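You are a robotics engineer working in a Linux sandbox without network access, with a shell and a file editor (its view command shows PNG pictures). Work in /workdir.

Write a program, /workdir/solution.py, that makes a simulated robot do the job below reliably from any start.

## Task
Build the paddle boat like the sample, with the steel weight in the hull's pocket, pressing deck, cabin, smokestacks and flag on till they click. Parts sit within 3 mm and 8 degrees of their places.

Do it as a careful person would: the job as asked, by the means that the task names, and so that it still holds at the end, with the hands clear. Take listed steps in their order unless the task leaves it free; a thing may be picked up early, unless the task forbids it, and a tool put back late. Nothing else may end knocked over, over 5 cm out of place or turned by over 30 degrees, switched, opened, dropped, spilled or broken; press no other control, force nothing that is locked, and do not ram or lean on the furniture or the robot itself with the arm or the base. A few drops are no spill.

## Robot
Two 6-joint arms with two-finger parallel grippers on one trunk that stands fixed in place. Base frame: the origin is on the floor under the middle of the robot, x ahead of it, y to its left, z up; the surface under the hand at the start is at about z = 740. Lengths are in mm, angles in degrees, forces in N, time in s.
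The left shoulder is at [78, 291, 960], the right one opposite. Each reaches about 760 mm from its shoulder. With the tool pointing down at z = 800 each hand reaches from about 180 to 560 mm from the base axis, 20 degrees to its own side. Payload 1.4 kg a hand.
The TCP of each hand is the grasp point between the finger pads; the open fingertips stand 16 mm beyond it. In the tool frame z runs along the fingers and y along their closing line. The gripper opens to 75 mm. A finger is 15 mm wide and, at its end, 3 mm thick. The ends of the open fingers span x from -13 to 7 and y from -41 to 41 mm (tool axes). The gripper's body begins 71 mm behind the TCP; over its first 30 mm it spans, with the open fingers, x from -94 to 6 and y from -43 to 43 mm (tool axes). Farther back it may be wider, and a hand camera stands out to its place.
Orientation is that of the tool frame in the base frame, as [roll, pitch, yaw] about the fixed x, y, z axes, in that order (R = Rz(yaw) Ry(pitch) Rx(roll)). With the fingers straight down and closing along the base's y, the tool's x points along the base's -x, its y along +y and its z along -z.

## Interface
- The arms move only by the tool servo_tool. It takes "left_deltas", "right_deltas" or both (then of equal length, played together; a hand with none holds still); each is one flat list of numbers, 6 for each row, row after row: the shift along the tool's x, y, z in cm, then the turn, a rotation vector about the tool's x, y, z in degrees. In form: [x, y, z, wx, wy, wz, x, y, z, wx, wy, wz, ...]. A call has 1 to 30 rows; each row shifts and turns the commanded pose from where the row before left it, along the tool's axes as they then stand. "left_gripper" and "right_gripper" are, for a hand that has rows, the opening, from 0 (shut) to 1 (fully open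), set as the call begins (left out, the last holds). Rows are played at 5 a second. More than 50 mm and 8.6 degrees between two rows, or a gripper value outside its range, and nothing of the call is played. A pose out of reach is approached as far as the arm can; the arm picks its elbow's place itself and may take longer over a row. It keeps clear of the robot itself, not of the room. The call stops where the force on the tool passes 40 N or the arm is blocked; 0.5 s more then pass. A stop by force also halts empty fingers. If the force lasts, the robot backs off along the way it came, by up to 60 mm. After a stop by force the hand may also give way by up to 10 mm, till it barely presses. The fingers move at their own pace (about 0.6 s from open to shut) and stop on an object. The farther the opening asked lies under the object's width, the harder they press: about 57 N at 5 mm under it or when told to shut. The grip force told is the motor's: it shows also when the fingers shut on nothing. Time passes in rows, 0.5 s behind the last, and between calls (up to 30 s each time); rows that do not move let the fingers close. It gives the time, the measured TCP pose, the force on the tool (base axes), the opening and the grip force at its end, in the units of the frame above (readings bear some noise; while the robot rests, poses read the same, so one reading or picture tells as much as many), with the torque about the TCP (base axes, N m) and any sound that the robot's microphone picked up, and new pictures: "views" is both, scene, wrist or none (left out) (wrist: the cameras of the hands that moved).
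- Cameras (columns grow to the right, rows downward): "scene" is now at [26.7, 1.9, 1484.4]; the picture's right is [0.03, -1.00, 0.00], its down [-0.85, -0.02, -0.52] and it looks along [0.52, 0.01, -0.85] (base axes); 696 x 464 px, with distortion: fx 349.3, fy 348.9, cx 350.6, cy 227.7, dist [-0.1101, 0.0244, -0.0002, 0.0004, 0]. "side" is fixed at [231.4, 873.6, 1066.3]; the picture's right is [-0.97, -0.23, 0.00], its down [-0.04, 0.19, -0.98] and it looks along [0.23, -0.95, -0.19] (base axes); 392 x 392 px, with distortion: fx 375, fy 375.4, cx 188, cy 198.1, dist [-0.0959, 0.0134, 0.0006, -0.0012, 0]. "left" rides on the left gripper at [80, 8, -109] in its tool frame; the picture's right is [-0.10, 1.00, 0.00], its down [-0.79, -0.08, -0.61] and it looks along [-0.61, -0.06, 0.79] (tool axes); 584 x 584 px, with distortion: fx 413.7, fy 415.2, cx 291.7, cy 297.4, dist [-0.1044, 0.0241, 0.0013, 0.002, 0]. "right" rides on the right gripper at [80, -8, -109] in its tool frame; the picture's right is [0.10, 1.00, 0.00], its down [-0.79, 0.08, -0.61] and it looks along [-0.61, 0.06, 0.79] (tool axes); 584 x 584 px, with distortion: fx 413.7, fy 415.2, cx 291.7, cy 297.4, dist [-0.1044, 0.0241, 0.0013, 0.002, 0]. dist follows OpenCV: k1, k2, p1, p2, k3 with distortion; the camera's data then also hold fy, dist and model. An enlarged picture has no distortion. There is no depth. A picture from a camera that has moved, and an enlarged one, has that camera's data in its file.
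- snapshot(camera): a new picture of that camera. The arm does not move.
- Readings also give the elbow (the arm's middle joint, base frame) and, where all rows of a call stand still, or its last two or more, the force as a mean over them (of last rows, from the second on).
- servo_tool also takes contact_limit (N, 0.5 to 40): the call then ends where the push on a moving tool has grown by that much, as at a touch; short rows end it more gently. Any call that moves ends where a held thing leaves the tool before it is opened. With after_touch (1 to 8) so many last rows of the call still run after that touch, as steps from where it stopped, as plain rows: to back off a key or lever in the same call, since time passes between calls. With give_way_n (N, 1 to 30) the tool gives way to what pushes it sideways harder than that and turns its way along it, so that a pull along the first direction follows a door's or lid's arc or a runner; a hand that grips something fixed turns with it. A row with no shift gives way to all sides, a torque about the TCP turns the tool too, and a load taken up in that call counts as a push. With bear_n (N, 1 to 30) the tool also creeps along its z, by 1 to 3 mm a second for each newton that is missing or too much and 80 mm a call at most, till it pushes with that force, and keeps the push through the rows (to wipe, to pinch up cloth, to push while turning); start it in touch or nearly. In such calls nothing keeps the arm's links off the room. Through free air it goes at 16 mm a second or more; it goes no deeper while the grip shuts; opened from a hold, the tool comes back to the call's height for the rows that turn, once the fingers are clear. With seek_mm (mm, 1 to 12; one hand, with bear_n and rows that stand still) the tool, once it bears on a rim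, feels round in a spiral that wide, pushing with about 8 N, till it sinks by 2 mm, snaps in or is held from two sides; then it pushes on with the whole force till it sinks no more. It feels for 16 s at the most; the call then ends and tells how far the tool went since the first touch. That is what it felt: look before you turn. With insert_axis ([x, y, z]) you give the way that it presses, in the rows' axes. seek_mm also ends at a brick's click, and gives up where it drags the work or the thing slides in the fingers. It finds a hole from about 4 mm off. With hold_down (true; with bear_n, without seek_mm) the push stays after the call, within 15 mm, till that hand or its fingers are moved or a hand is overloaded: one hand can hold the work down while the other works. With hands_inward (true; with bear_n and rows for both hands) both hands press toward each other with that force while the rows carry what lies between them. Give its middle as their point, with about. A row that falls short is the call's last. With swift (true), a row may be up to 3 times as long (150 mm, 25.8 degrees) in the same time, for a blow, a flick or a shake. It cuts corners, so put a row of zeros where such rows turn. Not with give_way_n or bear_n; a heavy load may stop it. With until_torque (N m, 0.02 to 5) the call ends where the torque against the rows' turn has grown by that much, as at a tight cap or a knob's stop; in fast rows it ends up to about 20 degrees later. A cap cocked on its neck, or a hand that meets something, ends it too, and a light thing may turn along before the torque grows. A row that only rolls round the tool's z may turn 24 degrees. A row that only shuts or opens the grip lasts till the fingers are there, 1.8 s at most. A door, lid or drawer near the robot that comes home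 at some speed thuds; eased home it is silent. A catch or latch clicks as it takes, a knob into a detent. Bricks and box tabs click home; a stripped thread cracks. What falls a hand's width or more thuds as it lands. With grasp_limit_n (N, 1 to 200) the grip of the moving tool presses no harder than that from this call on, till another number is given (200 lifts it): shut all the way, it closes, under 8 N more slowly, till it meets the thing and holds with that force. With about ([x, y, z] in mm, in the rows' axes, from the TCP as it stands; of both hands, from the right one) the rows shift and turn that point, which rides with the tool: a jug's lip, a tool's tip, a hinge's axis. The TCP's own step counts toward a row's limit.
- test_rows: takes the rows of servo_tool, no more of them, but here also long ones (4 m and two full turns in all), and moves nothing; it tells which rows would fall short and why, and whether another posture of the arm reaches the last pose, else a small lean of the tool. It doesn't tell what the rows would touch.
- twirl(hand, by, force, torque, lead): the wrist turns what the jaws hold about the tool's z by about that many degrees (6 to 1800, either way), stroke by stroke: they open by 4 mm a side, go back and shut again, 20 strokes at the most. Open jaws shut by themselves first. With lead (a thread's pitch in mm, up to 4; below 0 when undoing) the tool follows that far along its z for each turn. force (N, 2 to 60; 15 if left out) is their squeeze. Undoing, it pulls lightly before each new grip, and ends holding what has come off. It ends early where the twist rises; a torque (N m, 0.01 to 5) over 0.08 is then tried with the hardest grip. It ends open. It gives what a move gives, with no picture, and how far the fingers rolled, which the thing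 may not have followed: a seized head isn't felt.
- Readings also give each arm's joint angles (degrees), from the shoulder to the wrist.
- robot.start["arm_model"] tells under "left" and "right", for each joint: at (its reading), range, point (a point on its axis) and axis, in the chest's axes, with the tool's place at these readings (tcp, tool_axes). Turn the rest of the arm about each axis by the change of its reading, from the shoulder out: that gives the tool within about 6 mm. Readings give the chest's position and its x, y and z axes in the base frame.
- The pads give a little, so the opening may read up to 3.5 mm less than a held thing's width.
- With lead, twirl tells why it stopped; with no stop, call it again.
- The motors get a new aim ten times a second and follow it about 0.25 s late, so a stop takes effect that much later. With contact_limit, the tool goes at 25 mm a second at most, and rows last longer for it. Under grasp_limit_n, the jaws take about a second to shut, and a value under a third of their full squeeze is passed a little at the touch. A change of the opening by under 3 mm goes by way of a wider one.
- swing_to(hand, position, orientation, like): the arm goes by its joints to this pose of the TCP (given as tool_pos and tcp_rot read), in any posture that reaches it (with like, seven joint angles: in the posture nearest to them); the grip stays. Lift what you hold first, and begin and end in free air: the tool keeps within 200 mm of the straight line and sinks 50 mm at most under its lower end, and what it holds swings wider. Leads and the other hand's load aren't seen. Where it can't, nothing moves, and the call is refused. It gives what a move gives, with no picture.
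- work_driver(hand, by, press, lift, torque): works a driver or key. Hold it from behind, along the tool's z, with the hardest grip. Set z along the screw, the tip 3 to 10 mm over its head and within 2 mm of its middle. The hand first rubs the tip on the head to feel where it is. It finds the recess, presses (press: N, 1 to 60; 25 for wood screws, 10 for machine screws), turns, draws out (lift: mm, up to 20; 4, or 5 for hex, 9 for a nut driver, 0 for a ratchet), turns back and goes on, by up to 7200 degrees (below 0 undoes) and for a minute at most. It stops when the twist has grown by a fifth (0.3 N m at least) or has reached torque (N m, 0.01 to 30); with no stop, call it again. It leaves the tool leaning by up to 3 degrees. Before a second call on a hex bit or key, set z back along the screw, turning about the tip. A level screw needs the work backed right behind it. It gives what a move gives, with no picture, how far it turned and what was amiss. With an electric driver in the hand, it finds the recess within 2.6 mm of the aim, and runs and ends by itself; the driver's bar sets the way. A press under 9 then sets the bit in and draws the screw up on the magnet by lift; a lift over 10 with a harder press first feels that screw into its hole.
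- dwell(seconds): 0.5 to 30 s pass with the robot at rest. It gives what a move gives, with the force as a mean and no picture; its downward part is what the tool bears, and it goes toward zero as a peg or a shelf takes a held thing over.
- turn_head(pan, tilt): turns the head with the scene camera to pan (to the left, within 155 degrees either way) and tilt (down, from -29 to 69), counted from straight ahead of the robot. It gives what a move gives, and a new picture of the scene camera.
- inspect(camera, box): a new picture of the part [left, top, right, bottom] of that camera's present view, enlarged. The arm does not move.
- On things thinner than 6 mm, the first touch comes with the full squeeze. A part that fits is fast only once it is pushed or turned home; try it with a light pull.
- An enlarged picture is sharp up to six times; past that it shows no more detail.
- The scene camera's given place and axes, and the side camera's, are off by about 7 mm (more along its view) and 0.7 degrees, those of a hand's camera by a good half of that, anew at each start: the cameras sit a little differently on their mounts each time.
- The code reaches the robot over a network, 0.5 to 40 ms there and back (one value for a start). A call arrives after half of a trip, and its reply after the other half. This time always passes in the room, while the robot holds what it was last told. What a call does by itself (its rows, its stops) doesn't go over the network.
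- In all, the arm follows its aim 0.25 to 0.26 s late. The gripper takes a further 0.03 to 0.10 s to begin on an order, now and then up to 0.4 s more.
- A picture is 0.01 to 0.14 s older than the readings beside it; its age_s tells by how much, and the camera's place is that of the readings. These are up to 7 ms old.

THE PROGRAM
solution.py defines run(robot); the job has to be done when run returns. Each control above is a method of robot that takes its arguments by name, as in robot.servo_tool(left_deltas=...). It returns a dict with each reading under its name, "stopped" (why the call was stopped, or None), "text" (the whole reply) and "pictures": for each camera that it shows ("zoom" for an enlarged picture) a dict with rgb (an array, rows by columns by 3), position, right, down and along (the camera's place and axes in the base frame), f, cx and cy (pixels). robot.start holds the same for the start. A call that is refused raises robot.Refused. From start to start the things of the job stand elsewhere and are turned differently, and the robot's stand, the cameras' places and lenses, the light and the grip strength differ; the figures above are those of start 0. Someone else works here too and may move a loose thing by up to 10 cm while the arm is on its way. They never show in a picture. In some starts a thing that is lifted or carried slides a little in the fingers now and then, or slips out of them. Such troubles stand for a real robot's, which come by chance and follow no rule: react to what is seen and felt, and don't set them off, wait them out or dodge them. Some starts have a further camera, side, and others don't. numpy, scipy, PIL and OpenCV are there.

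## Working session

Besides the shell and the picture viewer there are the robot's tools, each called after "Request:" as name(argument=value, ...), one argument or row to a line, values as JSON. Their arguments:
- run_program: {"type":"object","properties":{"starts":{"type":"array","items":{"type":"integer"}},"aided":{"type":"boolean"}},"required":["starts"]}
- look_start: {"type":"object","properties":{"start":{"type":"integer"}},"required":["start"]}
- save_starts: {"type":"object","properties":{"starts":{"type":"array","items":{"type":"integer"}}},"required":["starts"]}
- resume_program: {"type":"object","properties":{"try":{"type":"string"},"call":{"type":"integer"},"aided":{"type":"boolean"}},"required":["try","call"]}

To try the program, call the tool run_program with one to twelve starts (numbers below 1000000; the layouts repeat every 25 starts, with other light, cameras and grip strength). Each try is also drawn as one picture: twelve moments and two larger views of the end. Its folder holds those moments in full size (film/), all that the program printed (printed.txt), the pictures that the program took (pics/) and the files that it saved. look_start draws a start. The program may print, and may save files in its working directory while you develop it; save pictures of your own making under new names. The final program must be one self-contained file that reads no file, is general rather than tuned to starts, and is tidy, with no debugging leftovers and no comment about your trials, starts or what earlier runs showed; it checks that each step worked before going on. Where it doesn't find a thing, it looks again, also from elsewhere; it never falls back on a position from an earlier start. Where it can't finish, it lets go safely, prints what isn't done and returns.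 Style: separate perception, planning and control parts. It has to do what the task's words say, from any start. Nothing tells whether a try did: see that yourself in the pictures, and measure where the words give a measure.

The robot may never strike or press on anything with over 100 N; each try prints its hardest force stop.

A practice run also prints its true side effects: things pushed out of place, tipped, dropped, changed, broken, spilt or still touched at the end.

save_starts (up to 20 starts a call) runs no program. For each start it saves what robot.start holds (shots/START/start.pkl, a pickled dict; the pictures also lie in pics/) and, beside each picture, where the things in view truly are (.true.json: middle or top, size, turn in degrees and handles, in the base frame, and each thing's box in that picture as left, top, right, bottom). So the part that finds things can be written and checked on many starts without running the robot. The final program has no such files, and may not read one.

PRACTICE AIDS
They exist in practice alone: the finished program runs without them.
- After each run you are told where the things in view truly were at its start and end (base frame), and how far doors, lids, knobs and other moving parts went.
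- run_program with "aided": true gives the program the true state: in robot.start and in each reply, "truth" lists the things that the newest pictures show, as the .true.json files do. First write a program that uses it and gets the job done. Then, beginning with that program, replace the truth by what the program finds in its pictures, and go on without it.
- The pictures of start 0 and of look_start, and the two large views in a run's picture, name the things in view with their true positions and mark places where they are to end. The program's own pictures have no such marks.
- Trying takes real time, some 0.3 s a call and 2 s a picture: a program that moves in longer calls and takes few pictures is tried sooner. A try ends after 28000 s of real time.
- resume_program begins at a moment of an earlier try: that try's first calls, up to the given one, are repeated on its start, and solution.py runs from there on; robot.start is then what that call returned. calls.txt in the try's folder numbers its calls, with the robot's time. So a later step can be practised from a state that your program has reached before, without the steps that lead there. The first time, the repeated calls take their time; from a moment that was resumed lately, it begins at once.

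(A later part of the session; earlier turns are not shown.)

```bash
cd /workdir; cat dev/see.py dev/eyes.py
```

```text
from scene import *


def whiteness(rgb):
    """The colour cast of a picture, from its pale pixels."""
    pixels = rgb[::4, ::4].reshape(-1, 3).astype(float)
    top, low = pixels.max(1), pixels.min(1)
    saturation = (top - low) / (top + low + 1)
    lit = (low > 70) & (top < 250)
    if lit.sum() < 50:
        return np.ones(3)
    pale = pixels[lit & (saturation <= max(0.14, np.percentile(saturation[lit], 15)))]
    return np.median(pale / pale.mean(1, keepdims=True), axis=0)


def mosaic(tiles):
    """Joins enlarged pictures from one viewpoint into one picture's data."""
    pictures = [Picture(tile) for tile in tiles]
    along = unit(sum(p.reported[:3, 2] for p in pictures))
    right = unit(np.cross(pictures[0].reported[:3, 1], along))
    axes = np.array([right, np.cross(along, right), along]).T
    f = float(np.median([p.f for p in pictures]))
    warps = [np.diag([f, f, 1.0]) @ axes.T @ p.reported[:3, :3]
             @ np.linalg.inv([[p.f, 0, p.centre[0]], [0, p.f, p.centre[1]], [0, 0, 1]]) for p in pictures]
    corners = np.vstack([cv2.perspectiveTransform(rectangle(0, p.size[0], 0, p.size[1])[None], warp)[0]
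                         for p, warp in zip(pictures, warps)])
    low = corners.min(0)
    size = tuple(int(n) for n in corners.max(0) - low)
    total = np.zeros((size[1], size[0], 4), np.float32)
    for p, warp in zip(pictures, warps):
        fade = np.outer(*[np.clip(np.minimum(np.arange(n), np.arange(n)[::-1]) / 25.0, 0.001, 1) for n in p.size[::-1]])
        layer = np.dstack([p.rgb * fade[..., None], fade]).astype(np.float32)
        total += cv2.warpPerspective(layer, np.array([[1, 0, -low[0]], [0, 1, -low[1]], [0, 0, 1]]) @ warp, size)
    return dict(rgb=(total[..., :3] / np.maximum(total[..., 3:], 1e-6)).astype(np.uint8), f=f,
                cx=PIXEL_ORIGIN - low[0], cy=PIXEL_ORIGIN - low[1], position=tiles[0]["position"],
                right=axes[:, 0], down=axes[:, 1], along=along)


def outlines(picture, bodies, grow=0):
    """The pixels that the bodies cover."""
    mask = np.zeros(picture.size[::-1], np.uint8)
    for body in bodies:
        M = inverse(picture.camera) @ body.place
        for solid in body.shape.solids:
            local = apply(M, solid[1])
            if local[:, 2].min() > 10:
                cv2.fillConvexPoly(mask, cv2.convexHull(picture.pixels(local).round().astype(np.int32)), 1)
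    return cv2.dilate(mask, np.ones((2 * grow + 1,) * 2, np.uint8)) > 0


def on_level(picture, pixels, height):
    """Where the rays of these pixels meet a level plane."""
    camera = picture.camera
    rays = picture.rays(pixels) @ camera[:3, :3].T
    return camera[:3, 3] + rays * ((height - camera[2, 3]) / np.minimum(rays[..., 2:], -1e-3))


def scale_at(picture, point):
    """Pixels per millimetre at a point."""
    return picture.f / np.linalg.norm(point - picture.camera[:3, 3])


class Finder:
    """Finds parts in one picture whose camera is placed. With a level given, they lie on that plane."""

    def __init__(self, picture, known, level=None):
        self.picture, self.known, self.level = picture, list(known), level
        self.masks, self.matches = {}, []

    def mask(self, colour):
        if colour not in self.masks:
            self.masks[colour] = likeness(self.picture.image, colour) > 0.5
        return self.masks[colour]

    def overlap(self, kind, poses, centre=None):
        """For each pose, how well the part's colour in the picture fills the place where it would show.

        With a blob's centre given, each pose in the list is first slid onto it."""
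        picture, colour = self.picture, kind.spot[0]
        corners = picture.project(np.vstack([apply(M, kind.shape.vertices) for M in poses]))
        low, high = corners.min(0), corners.max(0)
        low, high = np.maximum(low - 0.12 * (high - low), 0), np.minimum(high + 0.12 * (high - low), picture.size - 1)
        if (high - low).min() < 3:
            return np.zeros(len(poses))
        stride = max(1, int(np.sqrt((high - low).prod() / 2500)))
        pixels = np.stack(np.meshgrid(*[np.arange(int(a), int(b), stride) for a, b in zip(low, high)]), -1).reshape(-1, 2)
        behind, other, _ = cast(picture, self.known, pixels)
        seen = self.mask(colour)[pixels[:, 1], pixels[:, 0]]
        shares = []

        def shown(M):
            depth, met, _ = cast(picture, [Body(kind.shape, [M])], pixels)
            return (met == colour) & (depth < behind)

        for k, M in enumerate(poses):
            due = shown(M)
            if centre is not None and kind.shape.radius < 40 and due.any():
                height = apply(M, kind.spot[1])[2]
                poses[k] = shift(*(on_level(picture, centre, height) - on_level(picture, pixels[due].mean(0), height))) @ M
                due = shown(poses[k])
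            counted = (other != colour) | due
            shares.append((due & seen).sum() / (((due | seen) & counted).sum() + 1.0))
        return np.array(shares)

    def placed(self, kind, turned, point, pixel):
        """The resting poses of a turned part that put one of its points behind a pixel."""
        height = apply(turned, point)[2] - apply(turned, kind.shape.vertices)[:, 2].min()

        def behind_pixel(M, z):
            return shift(*(on_level(self.picture, pixel, z) - apply(M, point))) @ M

        start = behind_pixel(turned, height + (self.level or 0.0) - 3.0 * (self.level is None))
        return [behind_pixel(M, apply(M, point)[2]) for M in resting(kind.shape, start, self.level)]

    def colour_guesses(self, kind):
        colour, point = kind.spot
        picture = self.picture
        free = self.mask(colour) & ~outlines(picture, [b for b in self.known if any(s[2] == colour for s in b.shape.solids)], 3)
        free = cv2.morphologyEx(free.astype(np.uint8), cv2.MORPH_CLOSE, np.ones((5, 5), np.uint8))
        _, _, stats, centres = cv2.connectedComponentsWithStats(free)
        guesses = []
        for area, centre in sorted(zip(stats[1:, 4], centres[1:]), key=lambda blob: -blob[0])[:10]:
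            where = on_level(picture, centre, point[2] + (self.level or 0.0))
            size = area / scale_at(picture, where) ** 2
            if not kind.areas[0] < size < kind.areas[1] or (self.level is None and not within(TABLE, where, 10.0)):
                continue
            poses, odds = [], []
            for rest in kind.rests:
                for yaw in kind.headings(rest):
                    found = self.placed(kind, turn(2, yaw) @ rest, point, centre)
                    poses, odds = poses + found, odds + [0.05 * (rest is UPRIGHT)] * len(found)
            rating = self.overlap(kind, poses, centre)
            guesses += [poses[k] for k in np.argsort(-rating - odds)[:kind.tries] if rating[k] > 0.2]
        return guesses

    def edge_guesses(self, kind, cell=1.25):
        """Slides the outline of the part's top face over the edges in a view from straight above."""
        picture = self.picture
        area = on_level(picture, rectangle(0, picture.size[0], 0, picture.size[1]), 0.0)[:, :2]
        low = np.maximum(area.min(0), [TABLE[0], TABLE[2]]) - 15
        high = np.minimum(area.max(0), [TABLE[1], TABLE[3]]) + 15
        if (high - low).min() < 30:
            return []
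        x, y = np.meshgrid(*[np.arange(a, b, cell) for a, b in zip(low, high)])
        points = np.stack([x, y, np.full_like(x, 6.0)], -1)
        pixels = picture.project(points)
        blur = max(0.3, 0.4 * cell * scale_at(picture, points.mean((0, 1))))
        maps = pixels.astype(np.float32)
        top = cv2.remap(cv2.GaussianBlur(picture.image, (0, 0), blur), maps[..., 0], maps[..., 1], cv2.INTER_LINEAR)
        free = cv2.remap((~outlines(picture, self.known, 2)).astype(np.float32), maps[..., 0], maps[..., 1], cv2.INTER_NEAREST)
        free *= picture.inside(pixels, 4) * (top.max(2) > 25)
        shades = np.log(top + 20)
        shades = np.dstack([shades.mean(2), shades[..., 0] - shades[..., 2]])
        gx, gy = (cv2.Sobel(shades, cv2.CV_32F, *order) / 8 for order in ((1, 0), (0, 1)))
        gx, gy = (np.take_along_axis(g, np.hypot(gx, gy).argmax(2)[..., None], 2)[..., 0] for g in (gx, gy))
        steep = np.hypot(gx, gy)
        strength, facing = free * steep ** 2 / (steep ** 2 + 0.025 ** 2), np.arctan2(gy, gx)
        fields = [cv2.GaussianBlur(cv2.dilate(strength * np.cos(facing - k * np.pi / 12) ** 8, np.ones((2, 2), np.uint8)),
                                   (0, 0), 0.8) for k in range(12)]
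        pale = likeness(top, kind.shape.solids[0][2]) * free
        pad = int(kind.shape.radius / cell) + 2
        fields, pale = [np.pad(f, pad) for f in fields], np.pad(pale, pad)

        def mean_at(layers, offsets):
            steps = np.round(offsets / cell).astype(int) + pad
            return sum(f[j:j + x.shape[0], i:i + x.shape[1]] for f, (i, j) in zip(layers, steps)) / len(steps)

        guesses = []
        for rest, face, point in kind.faces:
            rim = Shape(np.ptp(face[:, 0]) / 12)
            rim.rim(face, 0, WHITE)
            rim.slab(face, 0, 1, WHITE)
            rim.done()
            best, best_yaw = np.zeros_like(x), np.zeros_like(x)
            for yaw in range(0, 360 // kind.folds, 2 + 2 * kind.folds):
                R = turn(2, yaw)[:2, :2]
                normals = rim.normal_b[:, :2] @ R.T
                bins = np.round(np.arctan2(normals[:, 1], normals[:, 0]) * 12 / np.pi).astype(int) % 12
                offsets = rim.points[:, :2] @ R.T
                rating = mean_at([fields[k] for k in bins], offsets) * mean_at([pale] * 8, 0.6 * offsets[::len(offsets) // 8][:8]) ** 2
                best_yaw[rating > best] = yaw
                best = np.maximum(best, rating)
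            peaks = np.argwhere((best == cv2.dilate(best, np.ones((5, 5), np.uint8))) & (best > max(0.2, 0.5 * best.max())))
            for j, i in sorted(peaks, key=lambda peak: -best[tuple(peak)])[:kind.tries]:
                for flip in range(0, 360, 180 * kind.folds):
                    guesses += self.placed(kind, turn(2, best_yaw[j, i] + flip) @ rest, point, pixels[j, i])
        return guesses

    def fit(self, kind, guess, spread=None, carrier=()):
        """Refines a guess on the picture's edges and rates it from 0 to 1.

        Without a spread the part is taken to be at rest. A carried part's pose and spread are in its carrier's frame."""
        middle = apply(guess, kind.shape.centre)
        leaning = spread is None and kind.lean(guess) > 2.5
        spread = np.array(spread or (LEANING if leaning else LYING))
        pose = Pose(shift(*middle), spread)
        body = Body(kind.shape, [*carrier, pose, shift(*-middle) @ guess])
        where = apply(body.place, kind.shape.centre)
        scale = scale_at(self.picture, where)
        reaches = np.geomspace(max(4.0, 1.5 * spread[0] * scale), max(3.0, 0.8 * scale), 3)
        near = [b for b in self.known
                if b.matched or b.shape.radius + 150 > np.linalg.norm(apply(b.place, b.shape.centre) - where)]
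        self.matches = align([self.picture], [body] + near, reaches, limit=250)
        if not self.matches or self.matches[0].body is not body:
            return Part(kind, guess, 0.0)
        score = self.matches[0].support(max(1.5, 0.4 * scale)) * min(1.0, 2.5 * self.matches[0].exposed)
        if kind.spot:
            score = 0.5 * (score + self.overlap(kind, [body.place])[0])
        strain = untwist(inverse(pose.prior) @ pose.M)[2:5] / spread[2:5]
        return Part(kind, compose(body.chain[-2:]), score - 0.004 * max(0.0, strain @ strain - 4.0) - 0.02 * leaning)

    def find(self, kind, count=1):
        """The best sightings of a kind, apart from each other."""
        guesses = [] if count < 1 else self.colour_guesses(kind) if kind.spot else self.edge_guesses(kind)
        found = []
        for part in sorted((self.fit(kind, guess) for guess in guesses), key=lambda part: -part.score):
            if part.score > SURE and len(found) < count and all(np.linalg.norm(part.middle - p.middle) > 17 for p in found):
                found.append(part)
        self.known += [part.body() for part in found]
        return found


SURE = 0.55
LYING, LEANING = (4.0, 4.0, 0.8, 1.0, 1.0, 10.0), (4.0, 4.0, 3.0, 7.0, 7.0, 10.0)


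def place_head(data, base, boat):
    """Fits the head camera to the two boats. Returns its picture, the robot's base in the hull's frame and the fit's worth."""
    picture = Picture(data, white=whiteness(data["rgb"]))
    hull = Pose(np.eye(4), [20.0, 20.0, 2.0, 0.2, 0.2, 5.0])
    picture.chain = [hull, base, Pose(picture.reported, [7.0, 7.0, 10.0, 0.7, 0.7, 0.7])]
    bodies = [Body(shape, [UPRIGHT]) for shape in (boat, SAMPLE_BOAT)]
    scale = scale_at(picture, np.zeros(3))
    align([picture], bodies[:1], [12 * scale, 5 * scale, 2 * scale])
    matches = align([picture], bodies, [8 * scale, 4 * scale, 2 * scale])
    base, picture.chain = compose(picture.chain[:2]), [picture.camera]
    return picture, base, matches[0].support(2.0) if matches else 0.0


def recentre(picture, camera, landmarks, hand, stride=4, reach=28):
    """Turns a badly placed camera till the landmarks' colours fall on those in its picture."""
    pixels = np.stack(np.meshgrid(*[np.arange(0, n, stride) for n in picture.size]), -1)
    due = cast(picture, landmarks, pixels.reshape(-1, 2))[1].reshape(pixels.shape[:2])
    in_view = ~outlines(picture, hand)[::stride, ::stride]
    agreement = sum(cv2.matchTemplate(np.pad((likeness(picture.image[::stride, ::stride], colour) - 0.3) * in_view, reach)
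                                      .astype(np.float32), (due == colour).astype(np.float32), cv2.TM_CCORR)
                    for colour in (BLUE, RED, YELLOW))
    if (due == BLUE).any():
        middle = pixels[due == BLUE].mean(0)
        slide = (np.array(cv2.minMaxLoc(agreement)[3]) - reach) * stride
        axis = np.cross(picture.rays(middle + slide), picture.rays(middle))
        camera.M = camera.M @ frame(rotvec(axis))


def lens_pixels(lens, local):
    """Where points in a camera's frame fall in its plain, distorted picture."""
    flat = local[:, :2] / np.maximum(local[:, 2:], 1.0)
    square = np.minimum((flat ** 2).sum(1, keepdims=True), 2.0)
    return flat * (1 + lens["dist"][0] * square + lens["dist"][1] * square ** 2) * lens["f"] + [lens["cx"], lens["cy"]]
from see import *
from arm import *

SEARCH_ORDER = (CABIN, AXLE, STACK, RING, FLAG, DECK, WEIGHT)
HEAD_TILT = 57.0
HELD = (3.0, 0.7, 3.0, 2.0, 8.0, 2.0)       # how a part may lie between the pads, in the tool's axes
SET_DOWN = (2.5, 2.5, 2.5, 4.0, 4.0, 6.0)   # how a part may lie just after it was let go


def table_points(step):
    x, y = np.meshgrid(np.arange(TABLE[0], TABLE[1] - 20, step), np.arange(TABLE[2], TABLE[3] + 1, step))
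    return np.c_[x.ravel(), y.ravel(), np.zeros(x.size)]


def corners_of(kind, pose, margin=0.0):
    low, high = kind.shape.low - margin, kind.shape.high + margin
    return apply(pose, [(x, y, z) for x in (low[0], high[0]) for y in (low[1], high[1]) for z in (low[2], high[2])])


class Eyes:
    """Takes the pictures, and from them keeps the scene and the arms' models true. It moves no arm."""

    def __init__(self, rig):
        self.rig, self.scene = rig, None
        self.lenses = rig.robot.start["pictures"]
        self.white = {}
        self.unseen = table_points(20.0)

    def head_view(self, pan):
        return self.rig.call("turn_head", pan=float(pan), tilt=HEAD_TILT)["pictures"]["scene"]

    def find_hull(self):
        """The robot's base in the hull's frame, roughly."""
        for pan in (0, -40, 40):
            data = self.head_view(pan)
            for hull in Finder(Picture(data, white=whiteness(data["rgb"])), [], BOARD_HEIGHT).find(EMPTY_HULL):
                return inverse(hull.pose)
        raise Setback("the hull is not in sight")

    def head_picture(self, base, boat):
        """A sharp picture of the whole bench, placed by the boats, with the base that follows from it."""
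        x, y, _ = inverse(base)[:3, 3]
        lens = self.head_view(np.degrees(np.arctan2(y, x)))
        points = np.vstack([table_points(20.0) + [0, 0, z] for z in (TABLE_TOP, 40.0)])
        pixels = lens_pixels(lens, apply(inverse(base @ reported_pose(lens)), points))
        size = np.array(lens["rgb"].shape[1::-1])
        tile, low, high = size // 4, np.maximum(pixels.min(0), 0), np.minimum(pixels.max(0), size)
        counts = np.ceil((high - low - 10) / (tile - 10)).astype(int)
        tiles = []
        for left in np.linspace(low[0], high[0] - tile[0], counts[0]):
            for top in np.linspace(low[1], high[1] - tile[1], counts[1]):
                corner = np.maximum([left, top], 0).astype(int)
                if ((pixels > corner) & (pixels < corner + tile)).all(1).sum() > 5:
                    tiles.append(self.rig.call("inspect", camera="scene", box=np.r_[corner, corner + tile].tolist())["pictures"]["zoom"])
        picture, base, support = place_head(mosaic(tiles), base, boat)
        log("head", support)  # dev
        if support < 0.4:
            raise Setback("the boat does not look as it should")
        return picture, base

    def survey(self):
        """Finds the loose parts with the head camera. The arms must be parked."""
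        if self.scene is None:
            picture, base = self.head_picture(self.find_hull(), HULL)
            self.scene = Scene(base)
        else:
            picture, _ = self.head_picture(self.scene.base, self.scene.boat)
        scene = self.scene
        earlier, scene.loose = scene.loose, []
        robot = scene.robot_body({hand: arm.q for hand, arm in self.rig.arms.items()})
        finder = Finder(picture, scene.bodies() + [robot])
        for kind in SEARCH_ORDER:
            scene.loose += finder.find(kind, scene.lacking(kind))
        points = table_points(20.0)
        pixels = picture.project(points)
        self.unseen = points[~picture.inside(pixels) | (cast(picture, scene.bodies()[:2] + [robot], pixels)[2] >= 0)]
        for part in earlier:
            if scene.lacking(part.kind) and all(np.linalg.norm(part.middle - other.middle) > 17 for other in scene.loose):
                scene.loose.append(part)
        log_survey(picture, scene)  # dev

    def hand_bodies(self, arm, camera, matched=False):
        tool = [camera, inverse(arm.model.mount)]
        return ([Body(shape, tool + [shift(y=side * arm.opening / 2)], matched) for side, shape in FINGERS.items()]
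                + [Body(CARRIAGE, tool, False)])

    def hand_picture(self, arm, focus=None):
        """A picture from a hand's camera, enlarged on some points or whole, and that camera's pose to be fitted."""
        expected, covariance, _ = arm.model.expect(arm.angles)
        camera = Pose(expected, covariance)
        camera.M = arm.bias @ expected
        lens = self.lenses[arm.hand]
        if focus is None:
            data = self.rig.call("snapshot", camera=arm.hand)["pictures"][arm.hand]
        else:
            size = lens["rgb"].shape[0]
            pixels = np.clip(lens_pixels(lens, apply(inverse(camera.M), focus)), 0, size)
            half = np.clip(np.ptp(pixels, axis=0).max() / 2, size / 7, size / 2)
            middle = np.clip((pixels.min(0) + pixels.max(0)) / 2, half, size - half)
            corner = (middle - half).astype(int)
            data = self.rig.call("inspect", camera=arm.hand, box=np.r_[corner, corner + int(2 * half)].tolist())["pictures"]["zoom"]
        white = self.white.setdefault(arm.hand, whiteness(data["rgb"]))
        dump_view(data, arm, self, camera)  # dev
        return Picture(data, [camera], white), camera

    def accept(self, arm, camera):
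        """Takes a fitted camera as the truth of where the hand is."""
        log("  camera", untwist(inverse(camera.prior) @ camera.M))  # dev
        arm.model.learn(arm.angles, camera.M, camera.covariance)
        arm.bias = camera.M @ inverse(arm.model.expect(arm.angles)[0])

    def fit_mount(self, arm, picture):
        """Finds how the camera sits on the hand, from the open fingers in its picture."""
        mount = Pose(arm.model.rated_mount, [2.5, 2.5, 4.0, 0.3, 0.3, 0.3])
        chain, picture.chain = picture.chain, [mount]
        matches = align([picture], [Body(shape, [shift(y=side * arm.opening / 2)]) for side, shape in FINGERS.items()]
                        + [Body(CARRIAGE, [UPRIGHT], False)], (25.0, 15.0, 8.0, 5.0))
        log("mount", untwist(inverse(mount.prior) @ mount.M), np.array([100 * m.support(2.5) for m in matches]))  # dev
        log_picture("mount", picture, matches)  # dev
        arm.model.rated_mount, picture.chain = mount.M, chain

    def sight_boats(self, arm, first=False):
        """Learns where the hand is from the boats in its picture; tells whether they were seen well."""
        picture, camera = self.hand_picture(arm)
        if first:
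            self.fit_mount(arm, picture)
            camera = Pose(*arm.model.expect(arm.angles)[:2])
            picture.chain = [camera]
        bodies, hand = self.scene.bodies(matched=True), self.hand_bodies(arm, camera)
        recentre(picture, camera, bodies[:2], hand)
        matches = align([picture], bodies + hand, (20.0, 12.0, 7.0, 4.0, 3.0))
        lengths = np.array([match.lengths[match.outline].sum() for match in matches])
        support = lengths @ [match.support() for match in matches] / (lengths.sum() + 60.0)
        log("boats", support, lengths)  # dev
        log_picture("boats", picture, matches)  # dev
        if support > 0.55:
            self.accept(arm, camera)
        return support > 0.55

    def sight(self, arm, part, spread=None):
        """Fits a part that is not in the hand, starting from where it was; tells whether it is there."""
        focus = corners_of(part.kind, part.pose, 14.0 if spread is None else 25.0)
        picture, camera = self.hand_picture(arm, focus)
        known = self.scene.bodies(part, matched=True) + self.hand_bodies(arm, camera)
        return self.best_fit(arm, Finder(picture, known), part, [part.pose], spread)

    def sight_held(self, arm, seat):
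        """Fits the part in the hand, together with the boat under it; tells whether it is there."""
        part = arm.held
        focus = np.vstack([corners_of(part.kind, arm.tool @ part.pose, 8.0), corners_of(part.kind, seat, 24.0)])
        picture, camera = self.hand_picture(arm, focus)
        finder = Finder(picture, self.scene.bodies(matched=True) + self.hand_bodies(arm, camera))
        return self.best_fit(arm, finder, part, [part.pose], HELD, [camera, inverse(arm.model.mount)])

    def best_fit(self, arm, finder, part, guesses, spread, carrier=()):
        camera = finder.picture.chain[0]
        start, tries = camera.M, []
        for guess in guesses + [shift(*step) @ guesses[0] for step in 6.0 * np.vstack([np.eye(3), -np.eye(3)])]:
            camera.M = start
            tries.append((finder.fit(part.kind, guess, spread, carrier), camera.M, camera.covariance, finder.matches))
            if len(tries) >= len(guesses) and max(fit[0].score for fit in tries) > 0.75:
                break
        seen, camera.M, camera.covariance, finder.matches = max(tries, key=lambda fit: fit[0].score)
        log("sight", part.kind.name, seen.score, len(tries), untwist(inverse(part.pose) @ seen.pose), np.array([100 * m.support() for m in finder.matches]))  # dev
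        log_picture(part.kind.name, finder.picture, finder.matches)  # dev
        if seen.score > SURE:
            part.pose, part.score = seen.pose, seen.score
            self.accept(arm, camera)
        return seen.score > SURE

    def search(self, arm, kind, lost=None):
        """Looks for a part of a kind in the whole of a hand's picture, and enters it in the scene."""
        picture, camera = self.hand_picture(arm)
        picture.chain = [camera.M]
        if lost in self.scene.loose:
            self.scene.loose.remove(lost)
        found = Finder(picture, self.scene.bodies() + self.hand_bodies(arm, camera.M)).find(kind)
        log("search", kind.name, [(part.score, part.middle) for part in found])  # dev
        log_picture("search", picture, [])  # dev
        self.scene.loose += found
        return bool(found)
```

```bash
cd /workdir; cat dev/arm.py dev/task.py
```

```text
from kin import *
from devlog import *  # dev


class Setback(Exception):
    """A step did not go as planned."""


class Rig:
    """The robot's controls, its newest readings and the clicks heard so far."""

    def __init__(self, robot):
        self.robot, self.clicks = robot, 0
        self.arms = {hand: Arm(self, hand, robot.start) for hand in HANDS}

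    def call(self, control, **arguments):
        try:
            reply = getattr(self.robot, control)(**arguments)
        except self.robot.Refused as refusal:
            raise Setback(f"{control} was refused: {refusal}")
        log_reply(control, reply)  # dev
        if "left_tool_pos" in reply:
            for arm in self.arms.values():
                arm.read(reply)
        self.clicks += any(sound in reply["text"].lower() for sound in ("snap", "click"))
        return reply


def read_pose(reading, hand):
    roll, pitch, yaw = reading[hand + "_tcp_rot"]
    return shift(*reading[hand + "_tool_pos"]) @ turn(2, yaw) @ turn(1, pitch) @ turn(0, roll)


class Arm:
    """Moves one soft arm by its joints. Poses are true ones in the hull's frame, once the arm has its model."""

    def __init__(self, rig, hand, reading):
        self.rig, self.hand = rig, hand
        self.model, self.bias = None, np.eye(4)
        self.q, self.slack = None, np.zeros(6)
        self.read(reading)
        self.command = self.q.copy()
        self.bands = {1: DEAD_BAND.copy(), -1: DEAD_BAND.copy()}
        self.held = None

    def read(self, reading):
        q = np.delete(reading[self.hand + "_joint angles"], 2)
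        told, tool = read_pose(reading, self.hand), forward(self.hand, q)
        weights = np.array([0.16] * 3 + [0.85] * 3)    # the joints' noise over the pose's
        J = jacobian(self.hand, q, (0, 0, 0)) * weights[:, None]
        q = q + np.linalg.solve(J.T @ J + np.eye(6), J.T @ (offset(tool, told) * weights))
        if self.q is not None:
            self.slack = np.clip(self.slack + q - self.q, -BACKLASH, BACKLASH)
        self.q, self.opening = q, reading[self.hand + "_opening"]
        self.force = np.array(reading[self.hand + "_contact_force"])

    @property
    def angles(self):
        """The joints beyond their backlash."""
        return self.q - self.slack

    @property
    def tool(self):
        return self.bias @ self.model.tool(self.angles)

    def joints(self, tool):
        q = self.model.joints(inverse(self.bias) @ tool)
        if joint_margin(q) < -3.0:
            raise Setback("a pose is out of reach")
        return q

    def send(self, commands, opening=None, rest=1):
        """Plays joint commands as rows, and then rows that stand still."""
        rows, reached = [], []
        last = self.command
        for q in list(commands) + list(commands[-1:]) * rest:
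            q = np.clip(q, JOINT_LOW - [0, 0, 6, 0, 0, 0], JOINT_HIGH)
            far, turned = gap(forward(self.hand, last), forward(self.hand, q))
            steps = np.linspace(last, q, 2 + int(max(far / 42.0, turned / 7.8)))
            for a, b in zip(steps, steps[1:]):
                rows.append(untwist(inverse(forward(self.hand, a)) @ forward(self.hand, b)) * [0.1, 0.1, 0.1, 1, 1, 1])
                reached.append(b)
            last = q
        for k in range(0, len(rows), 30):
            arguments = {self.hand + "_deltas": np.ravel(rows[k:k + 30]).tolist()}
            if opening is not None:
                arguments[self.hand + "_gripper"] = float(np.clip(opening / 75.0, 0, 1))
            reply = self.rig.call("servo_tool", **arguments)
            self.command = reached[k:k + 30][-1]
            if reply["stopped"] or "out of reach" in reply["text"]:
                self.command = self.q.copy()
                raise Setback(reply["stopped"] or "a row was out of reach")

    def lead(self, directions):
        """What friction takes from the command of joints that turn these ways."""
        return np.where(directions > 0, self.bands[1], self.bands[-1]) * directions

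    def follow(self, legs, pace=35.0, opening=None, rest=1):
        """Goes along legs, each a list of joint angles, easing in and out of each; pace is in mm a row."""
        commands, last, directions = [], self.angles, np.zeros(6)
        for leg in legs:
            way = np.array([last] + list(leg))
            tools = [forward(self.hand, q) for q in way]
            lengths = [max(*np.array(gap(a, b)) / [pace, min(6.5, pace / 3.0)], 1e-6) for a, b in zip(tools, tools[1:])]
            along = np.r_[0, np.cumsum(np.maximum(lengths, np.abs(np.diff(way, axis=0)).max(1) / 7.0))]
            count = int(np.ceil(along[-1] + 1.2 * min(along[-1], 1.0)))
            speeds = np.minimum(1.0, 0.35 * np.minimum(np.arange(count) + 1, count - np.arange(count)))
            for s in np.cumsum(speeds) / speeds.sum() * along[-1]:
                q = np.array([np.interp(s, along, column) for column in way.T])
                moving = (np.abs(q - last) > 0.04) | ((directions == 0) & (np.abs(way[-1] - way[0]) > 0.08))
                directions = np.where(moving, np.sign(q - last), directions)
                commands.append(q + BACKLASH * directions + self.lead(directions))
                last = q
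        start = self.q
        self.send(commands, opening, rest)
        self.note_friction(np.where(np.abs(self.q - start) > 0.3, directions, 0))

    def note_friction(self, directions):
        lag = (self.command - self.q) * directions
        for way, band in self.bands.items():
            usual = (directions == way) & (np.abs(lag - band) < 0.5)
            band[usual] += 0.25 * (lag - band)[usual]

    def straight(self, start, goal):
        """Joint angles along the straight line between two tool poses."""
        count = 1 + int(max(np.array(gap(start, goal)) / [10.0, 4.0]))
        return [self.joints(blend(start, goal, t)) for t in np.linspace(0, 1, count + 1)[1:]]

    def line(self, goal, pace=10.0, tolerance=None):
        """Goes straight to a tool pose; with a tolerance, it then works off what friction left."""
        self.follow([self.straight(self.tool, goal)], pace)
        if tolerance is not None:
            self.settle(lambda: (self.miss(goal), self.jacobian((0, 0, 0))), (1, 1, 0.7, 0.4, 0.4, 0.4), tolerance, 6)

    def miss(self, goal, point=(0, 0, 0)):
        """What is left to a goal: the shift of a point in the tool's frame, and the turn; in the hull's axes."""
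        return offset(self.tool, goal, point)

    def jacobian(self, point):
        return np.kron(np.eye(2), self.model.footing()[:3, :3]) @ jacobian(self.hand, self.q, point)

    def aim(self, goal, point):
        """What would be left to a goal once the shoulder alone had brought a point to its height, and its Jacobian."""
        J, miss = self.jacobian(point), self.miss(goal, point)
        sinking = np.outer(J[:, 1], np.eye(6)[2]) / J[2, 1]
        return miss - sinking @ miss, J - sinking @ J

    def settle(self, left, weights, tolerance, tries=10):
        """Nudges the joints through their friction till what is left, a miss and its Jacobian, is small."""
        weights = np.asarray(weights, float)
        for attempt in range(tries + 1):
            miss, J = left()
            log("    nudge", miss, self.command - self.q)  # dev
            if attempt == tries or np.linalg.norm(miss * weights) < tolerance:
                log("  settle", attempt, miss)  # dev
                return
            step = best_nudge(J * weights[:, None], miss * weights)
            directions, lag = np.sign(step), self.command - self.q
            step += np.abs(directions) * (BACKLASH * directions - self.slack)
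            lag = np.where(lag * directions > 0.75 * np.abs(self.lead(directions)), lag, 0.75 * self.lead(directions))
            self.send([np.where(directions == 0, self.eased(), self.q + lag + step)])

    def eased(self):
        """Commands that leave the joints where they are, well inside their friction."""
        return self.q + 0.3 * (self.command - self.q)

    def sink(self, depth, point):
        """Lowers a point by the shoulder alone, which keeps a truer line than all joints together."""
        start, target = self.eased(), self.eased()
        start[1] = max(self.command[1], self.q[1] + 0.7 * self.bands[1][1])
        target[1] = max(self.command[1], self.q[1] + self.bands[1][1]) - depth / self.jacobian(point)[2, 1]
        self.send(list(np.linspace(start, target, 2 + int(depth / 2.5))))

    def push(self, force, point, goal=None):
        """Makes a point of the tool push with a force (hull's axes), from where it is or toward a goal nearby."""
        q = self.q if goal is None else self.joints(goal) + self.slack
        beyond = push_offset(self.hand, q, point, self.model.footing()[:3, :3].T @ np.asarray(force, float))
        target = q + beyond
        count = 1 + int(np.abs(target - self.command).max() / 2.5)
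        self.send(list(np.linspace(self.command, target, count + 1)[1:]))

    def grip(self, opening):
        self.send([self.command], opening, rest=0)


JOINT_SETS = [[j for j in range(6) if mask >> j & 1] for mask in range(1, 64)]


def best_nudge(J, miss):
    """The small step of a few joints that is expected to leave the least, given that each joint moves jerkily."""
    jerk = (np.array([0.09, 0.12, 0.2, 0.08, 0.1, 0.1]) * np.linalg.norm(J, axis=0)) ** 2
    best = (np.inf, None)
    for joints in JOINT_SETS:
        step = np.zeros(6)
        step[joints] = np.linalg.solve(J[:, joints].T @ J[:, joints] + 0.05 * np.eye(len(joints)), J[:, joints].T @ miss)
        left = ((miss - J @ step) ** 2).sum() + jerk[joints].sum() + 0.02 * ((J * step) ** 2).sum()
        if left < best[0]:
            best = (left, step)
    return best[1]
from eyes import *
from plan import *

TRIES = 7
PRESS_FORCES = (3.0, 5.0, 7.0, 9.0, 12.0, 15.0, 19.0)


def seat_error(kind, pose, seat):
    """How a part lies off its seat: the shift of its origin in the hull's axes, and the angle from the nearest twin."""
    angle = min(gap(pose, seat @ twin)[1] for twin in kind.twins)
    if kind.axis is not None:
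        angle = np.degrees(np.arccos(min(1.0, abs(pose[:3, kind.axis] @ seat[:3, kind.axis]))))
    return pose[:3, 3] - seat[:3, 3], angle


class Builder:
    """Does the job, step by step."""

    def __init__(self, robot):
        self.rig = Rig(robot)
        self.eyes = Eyes(self.rig)
        self.arms = []

    @property
    def scene(self):
        return self.eyes.scene

    def park(self, arm):
        if np.abs(arm.q - PARKED).max() > 3.0:
            self.travel(arm, PARKED)

    def travel(self, arm, goal, opening=None, pace=35.0):
        """Takes an arm to joint angles by a free way, with the other arm parked."""
        for other in self.arms:
            if other is not arm and goal is not PARKED:
                self.park(other)
        width = max(arm.opening, opening or 0.0)
        arm.follow(Space(self.scene, self.arms).route(arm, goal, width, arm.held), pace, opening)
        arm.bias = np.eye(4)

    def prepare(self):
        for arm in self.rig.arms.values():
            arm.follow([[PARKED]], opening=75.0)
        self.eyes.survey()
        for hand, arm in self.rig.arms.items():
            start = self.rig.robot.start
            arm.model = ArmModel(hand, self.scene.base, inverse(read_pose(start, hand)) @ reported_pose(start["pictures"][hand]))
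        for arm in self.rig.arms.values():
            self.arms.append(arm)
            if not self.calibrate(arm):
                self.park(arm)
                self.arms.remove(arm)

    def calibrate(self, arm):
        """Shows the hull to the hand's camera from several sides; tells whether the arm can be used."""
        seen, tried = 0, []
        while seen < 3 and len(tried) < 6:
            views = viewpoints(Space(self.scene, self.arms), arm, np.array([0, 0, 14.0]), 200.0 if seen else 250.0, 15.0 if seen else 30.0)
            if not views:
                break
            q = max((view[0] for view in views[:12]), key=lambda q: min((np.linalg.norm(q - other) for other in tried), default=0))
            tried.append(q)
            self.travel(arm, q)
            seen += self.eyes.sight_boats(arm, first=not seen)
        log("calibrated", arm.hand, seen, arm.model.errors)  # dev
        return seen >= 2

    def locate(self, kind, seat):
        """A loose part of a kind; where none is known, the head and then the hands look for one."""
        def known():
            return sorted((part for part in self.scene.loose if part.kind is kind), key=lambda part: gap(part.pose, seat)[0])

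        if not known():
            for arm in self.arms:
                self.park(arm)
            self.eyes.survey()
        spots, unseen = list(table_points(115.0)), self.eyes.unseen
        while spots and not known():
            spot = spots.pop(int(np.argmax([(np.linalg.norm(unseen - spot, axis=1) < 90).sum() for spot in spots])))
            unseen = unseen[np.linalg.norm(unseen - spot, axis=1) > 90]
            space = Space(self.scene, self.arms)
            views = [(ray[2], arm, q) for arm in self.arms for q, ray in viewpoints(space, arm, spot, 230.0, 40.0)[:1]]
            if views:
                _, arm, q = min(views, key=lambda view: view[0])
                self.travel(arm, q, 75.0)
                self.eyes.search(arm, kind)
        if not known():
            raise Setback(f"the {kind.name} was not found")
        return known()[0]

    def pick(self, transfer, part):
        arm, grip = transfer.arm, transfer.grip
        planned = part.pose
        twin = inverse(planned) @ transfer.pick.pose

        def grasp(back=0.0):
            return part.pose @ twin @ grip.pose @ shift(z=-back)

        arm.bias = np.eye(4)
        self.travel(arm, arm.joints(grasp(STANDOFF)), transfer.pick.opening)
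        if not self.eyes.sight(arm, part):
            self.eyes.search(arm, part.kind, lost=part)
            raise Setback(f"the {part.kind.name} is not where it was")
        if gap(planned, part.pose)[0] > 10.0 or gap(planned, part.pose)[1] > 14.0:
            raise Setback(f"the {part.kind.name} lies otherwise than planned")
        arm.line(grasp(STANDOFF - 12.0))
        self.eyes.sight(arm, part)
        arm.line(grasp(), pace=8.0, tolerance=1.3)
        arm.grip(0.0)
        log("gripped", arm.opening, grip.width)  # dev
        if not -4.5 < arm.opening - grip.width < 2.5:
            arm.grip(transfer.pick.opening)
            raise Setback(f"the grip on the {part.kind.name} failed")
        self.scene.loose.remove(part)
        arm.held = Part(part.kind, inverse(grip.pose))
        arm.line(shift(z=14.0) @ arm.tool, pace=6.0)

    def check_held(self, arm, seat):
        """Looks at the held part; returns how far it is from its seat."""
        if not self.eyes.sight_held(arm, seat):
            raise Setback(f"the {arm.held.kind.name} does not show in the hand")
        return -arm.miss(seat @ inverse(arm.held.pose), arm.held.pose[:3, 3])

    def line_up(self, arm, seat):
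        """Brings the held part a little over its fit, so that sinking will take it in."""
        part, kind = arm.held, arm.held.kind
        weights = np.array([1, 1, 0, 0.3, 0.3, 0.0 if kind.axis == 2 else np.radians(kind.shape.radius)])

        def left():
            return arm.aim(shift(z=kind.lead) @ seat @ inverse(part.pose), part.pose[:3, 3])

        for _ in range(6):
            over = shift(z=kind.lead + 4.0) @ seat @ inverse(part.pose)
            if np.linalg.norm(left()[0] * weights) > 3.5 or abs(arm.miss(over, part.pose[:3, 3])[2]) > 3.0:
                slope = arm.jacobian(part.pose[:3, 3])[:3, 1]
                arm.line(shift(*(4.0 * slope[:2] / slope[2])) @ over, pace=6.0)
            arm.settle(left, weights, 0.8 * kind.play)
            height = self.check_held(arm, seat)[2] - kind.lead
            log("lined", height, left()[0])  # dev
            if np.linalg.norm(left()[0] * weights) < kind.play and height < 7.0:
                break
        return height

    def engage(self, arm, seat):
        """Gets the held part started in its fit."""
        kind = arm.held.kind
        for _ in range(5):
            height = self.line_up(arm, seat)
            for depth in (height + 4.0, 4.0):
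                arm.sink(depth, arm.held.pose[:3, 3])
                off = self.check_held(arm, seat)
                log("sunk", off, arm.force)  # dev
                if off[2] < kind.lead - 2.0:
                    return
                if np.hypot(*off[:2]) > 2.0 * kind.play:
                    break
            arm.line(shift(z=6.0) @ arm.tool, pace=4.0)
        raise Setback(f"the {kind.name} does not go in")

    def insert(self, arm, seat):
        """Lowers the held part into its seat, and presses it home if it is one that clicks."""
        part, kind = arm.held, arm.held.kind
        clicks = self.rig.clicks
        self.engage(arm, seat)
        point, goal = part.pose[:3, 3], seat @ inverse(part.pose)
        arm.line(shift(z=-1.5) @ goal, pace=2.5)
        log("lowered", arm.miss(goal, point), arm.force)  # dev
        if kind.clicks:
            for force in PRESS_FORCES:
                if self.rig.clicks == clicks:
                    arm.push([0, 0, -force], point, goal)
                    log("pushed", force, arm.miss(goal, point), arm.force)  # dev
            arm.push([0, 0, 0], point, goal)
            log("relaxed", arm.miss(goal, point), arm.force)  # dev
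        log("seen", self.check_held(arm, seat))  # dev
        return self.rig.clicks > clicks

    def release(self, arm, opening):
        """Lets go, backs off and looks how the part lies."""
        part = Part(arm.held.kind, arm.tool @ arm.held.pose)
        arm.grip(opening)
        arm.held = None
        self.scene.loose.append(part)
        arm.line(arm.tool @ shift(z=-STANDOFF), pace=8.0)
        self.eyes.sight(arm, part, SET_DOWN)
        return part

    def place(self, transfer):
        """Sets the held part down; tells whether it is now in its seat."""
        arm, seat = transfer.arm, transfer.drop.pose
        kind = arm.held.kind
        height = HOVER + (kind.lead if transfer.final else 0.0)
        arm.bias = np.eye(4)
        self.travel(arm, arm.joints(shift(z=height) @ seat @ inverse(arm.held.pose)), pace=25.0)
        self.check_held(arm, seat)
        if not transfer.final:
            arm.line(shift(z=-1.5) @ seat @ inverse(arm.held.pose), pace=4.0)
            self.release(arm, transfer.drop.opening)
            return False
        clicked = self.insert(arm, seat)
        part = self.release(arm, transfer.drop.opening)
        offset, angle = seat_error(kind, part.pose, seat)
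        log("RESULT", kind.name, offset, angle, "clicked", clicked)  # dev
        self.scene.loose.remove(part)
        self.scene.set_built(self.scene.built + [part])
        return True

    def recover(self):
        for arm in self.arms:
            if arm.held is not None:
                raise RuntimeError("holding")

    def mount(self, kind, seat):
        for _ in range(TRIES):
            checkpoint(self)  # dev
            try:
                part = self.locate(kind, seat)
                transfer = Planner(self.scene, self.arms, part).transfer(seat)
                log("PLAN", kind.name, transfer.arm.hand, transfer.cost, "final", transfer.final, "w", transfer.grip.width, transfer.pick.opening, transfer.drop.opening, part.middle, "tilt", np.degrees(np.arccos([-(s.pose @ transfer.grip.pose)[2, 2] for s in (transfer.pick, transfer.drop)])))  # dev
                self.pick(transfer, part)
                if self.place(transfer):
                    return True
            except Setback as setback:
                log("SETBACK", setback)  # dev
                print(f"{kind.name}: {setback}")
                self.recover()
        return False

    def build(self):
        if self.scene is None:  # dev
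            self.prepare()
        for kind, seat in BUILD_ORDER[len(self.scene.built):]:
            if not self.mount(kind, seat):
                break
        for arm in self.arms:
            self.park(arm)


def run(robot):
    Builder(robot).build()
```

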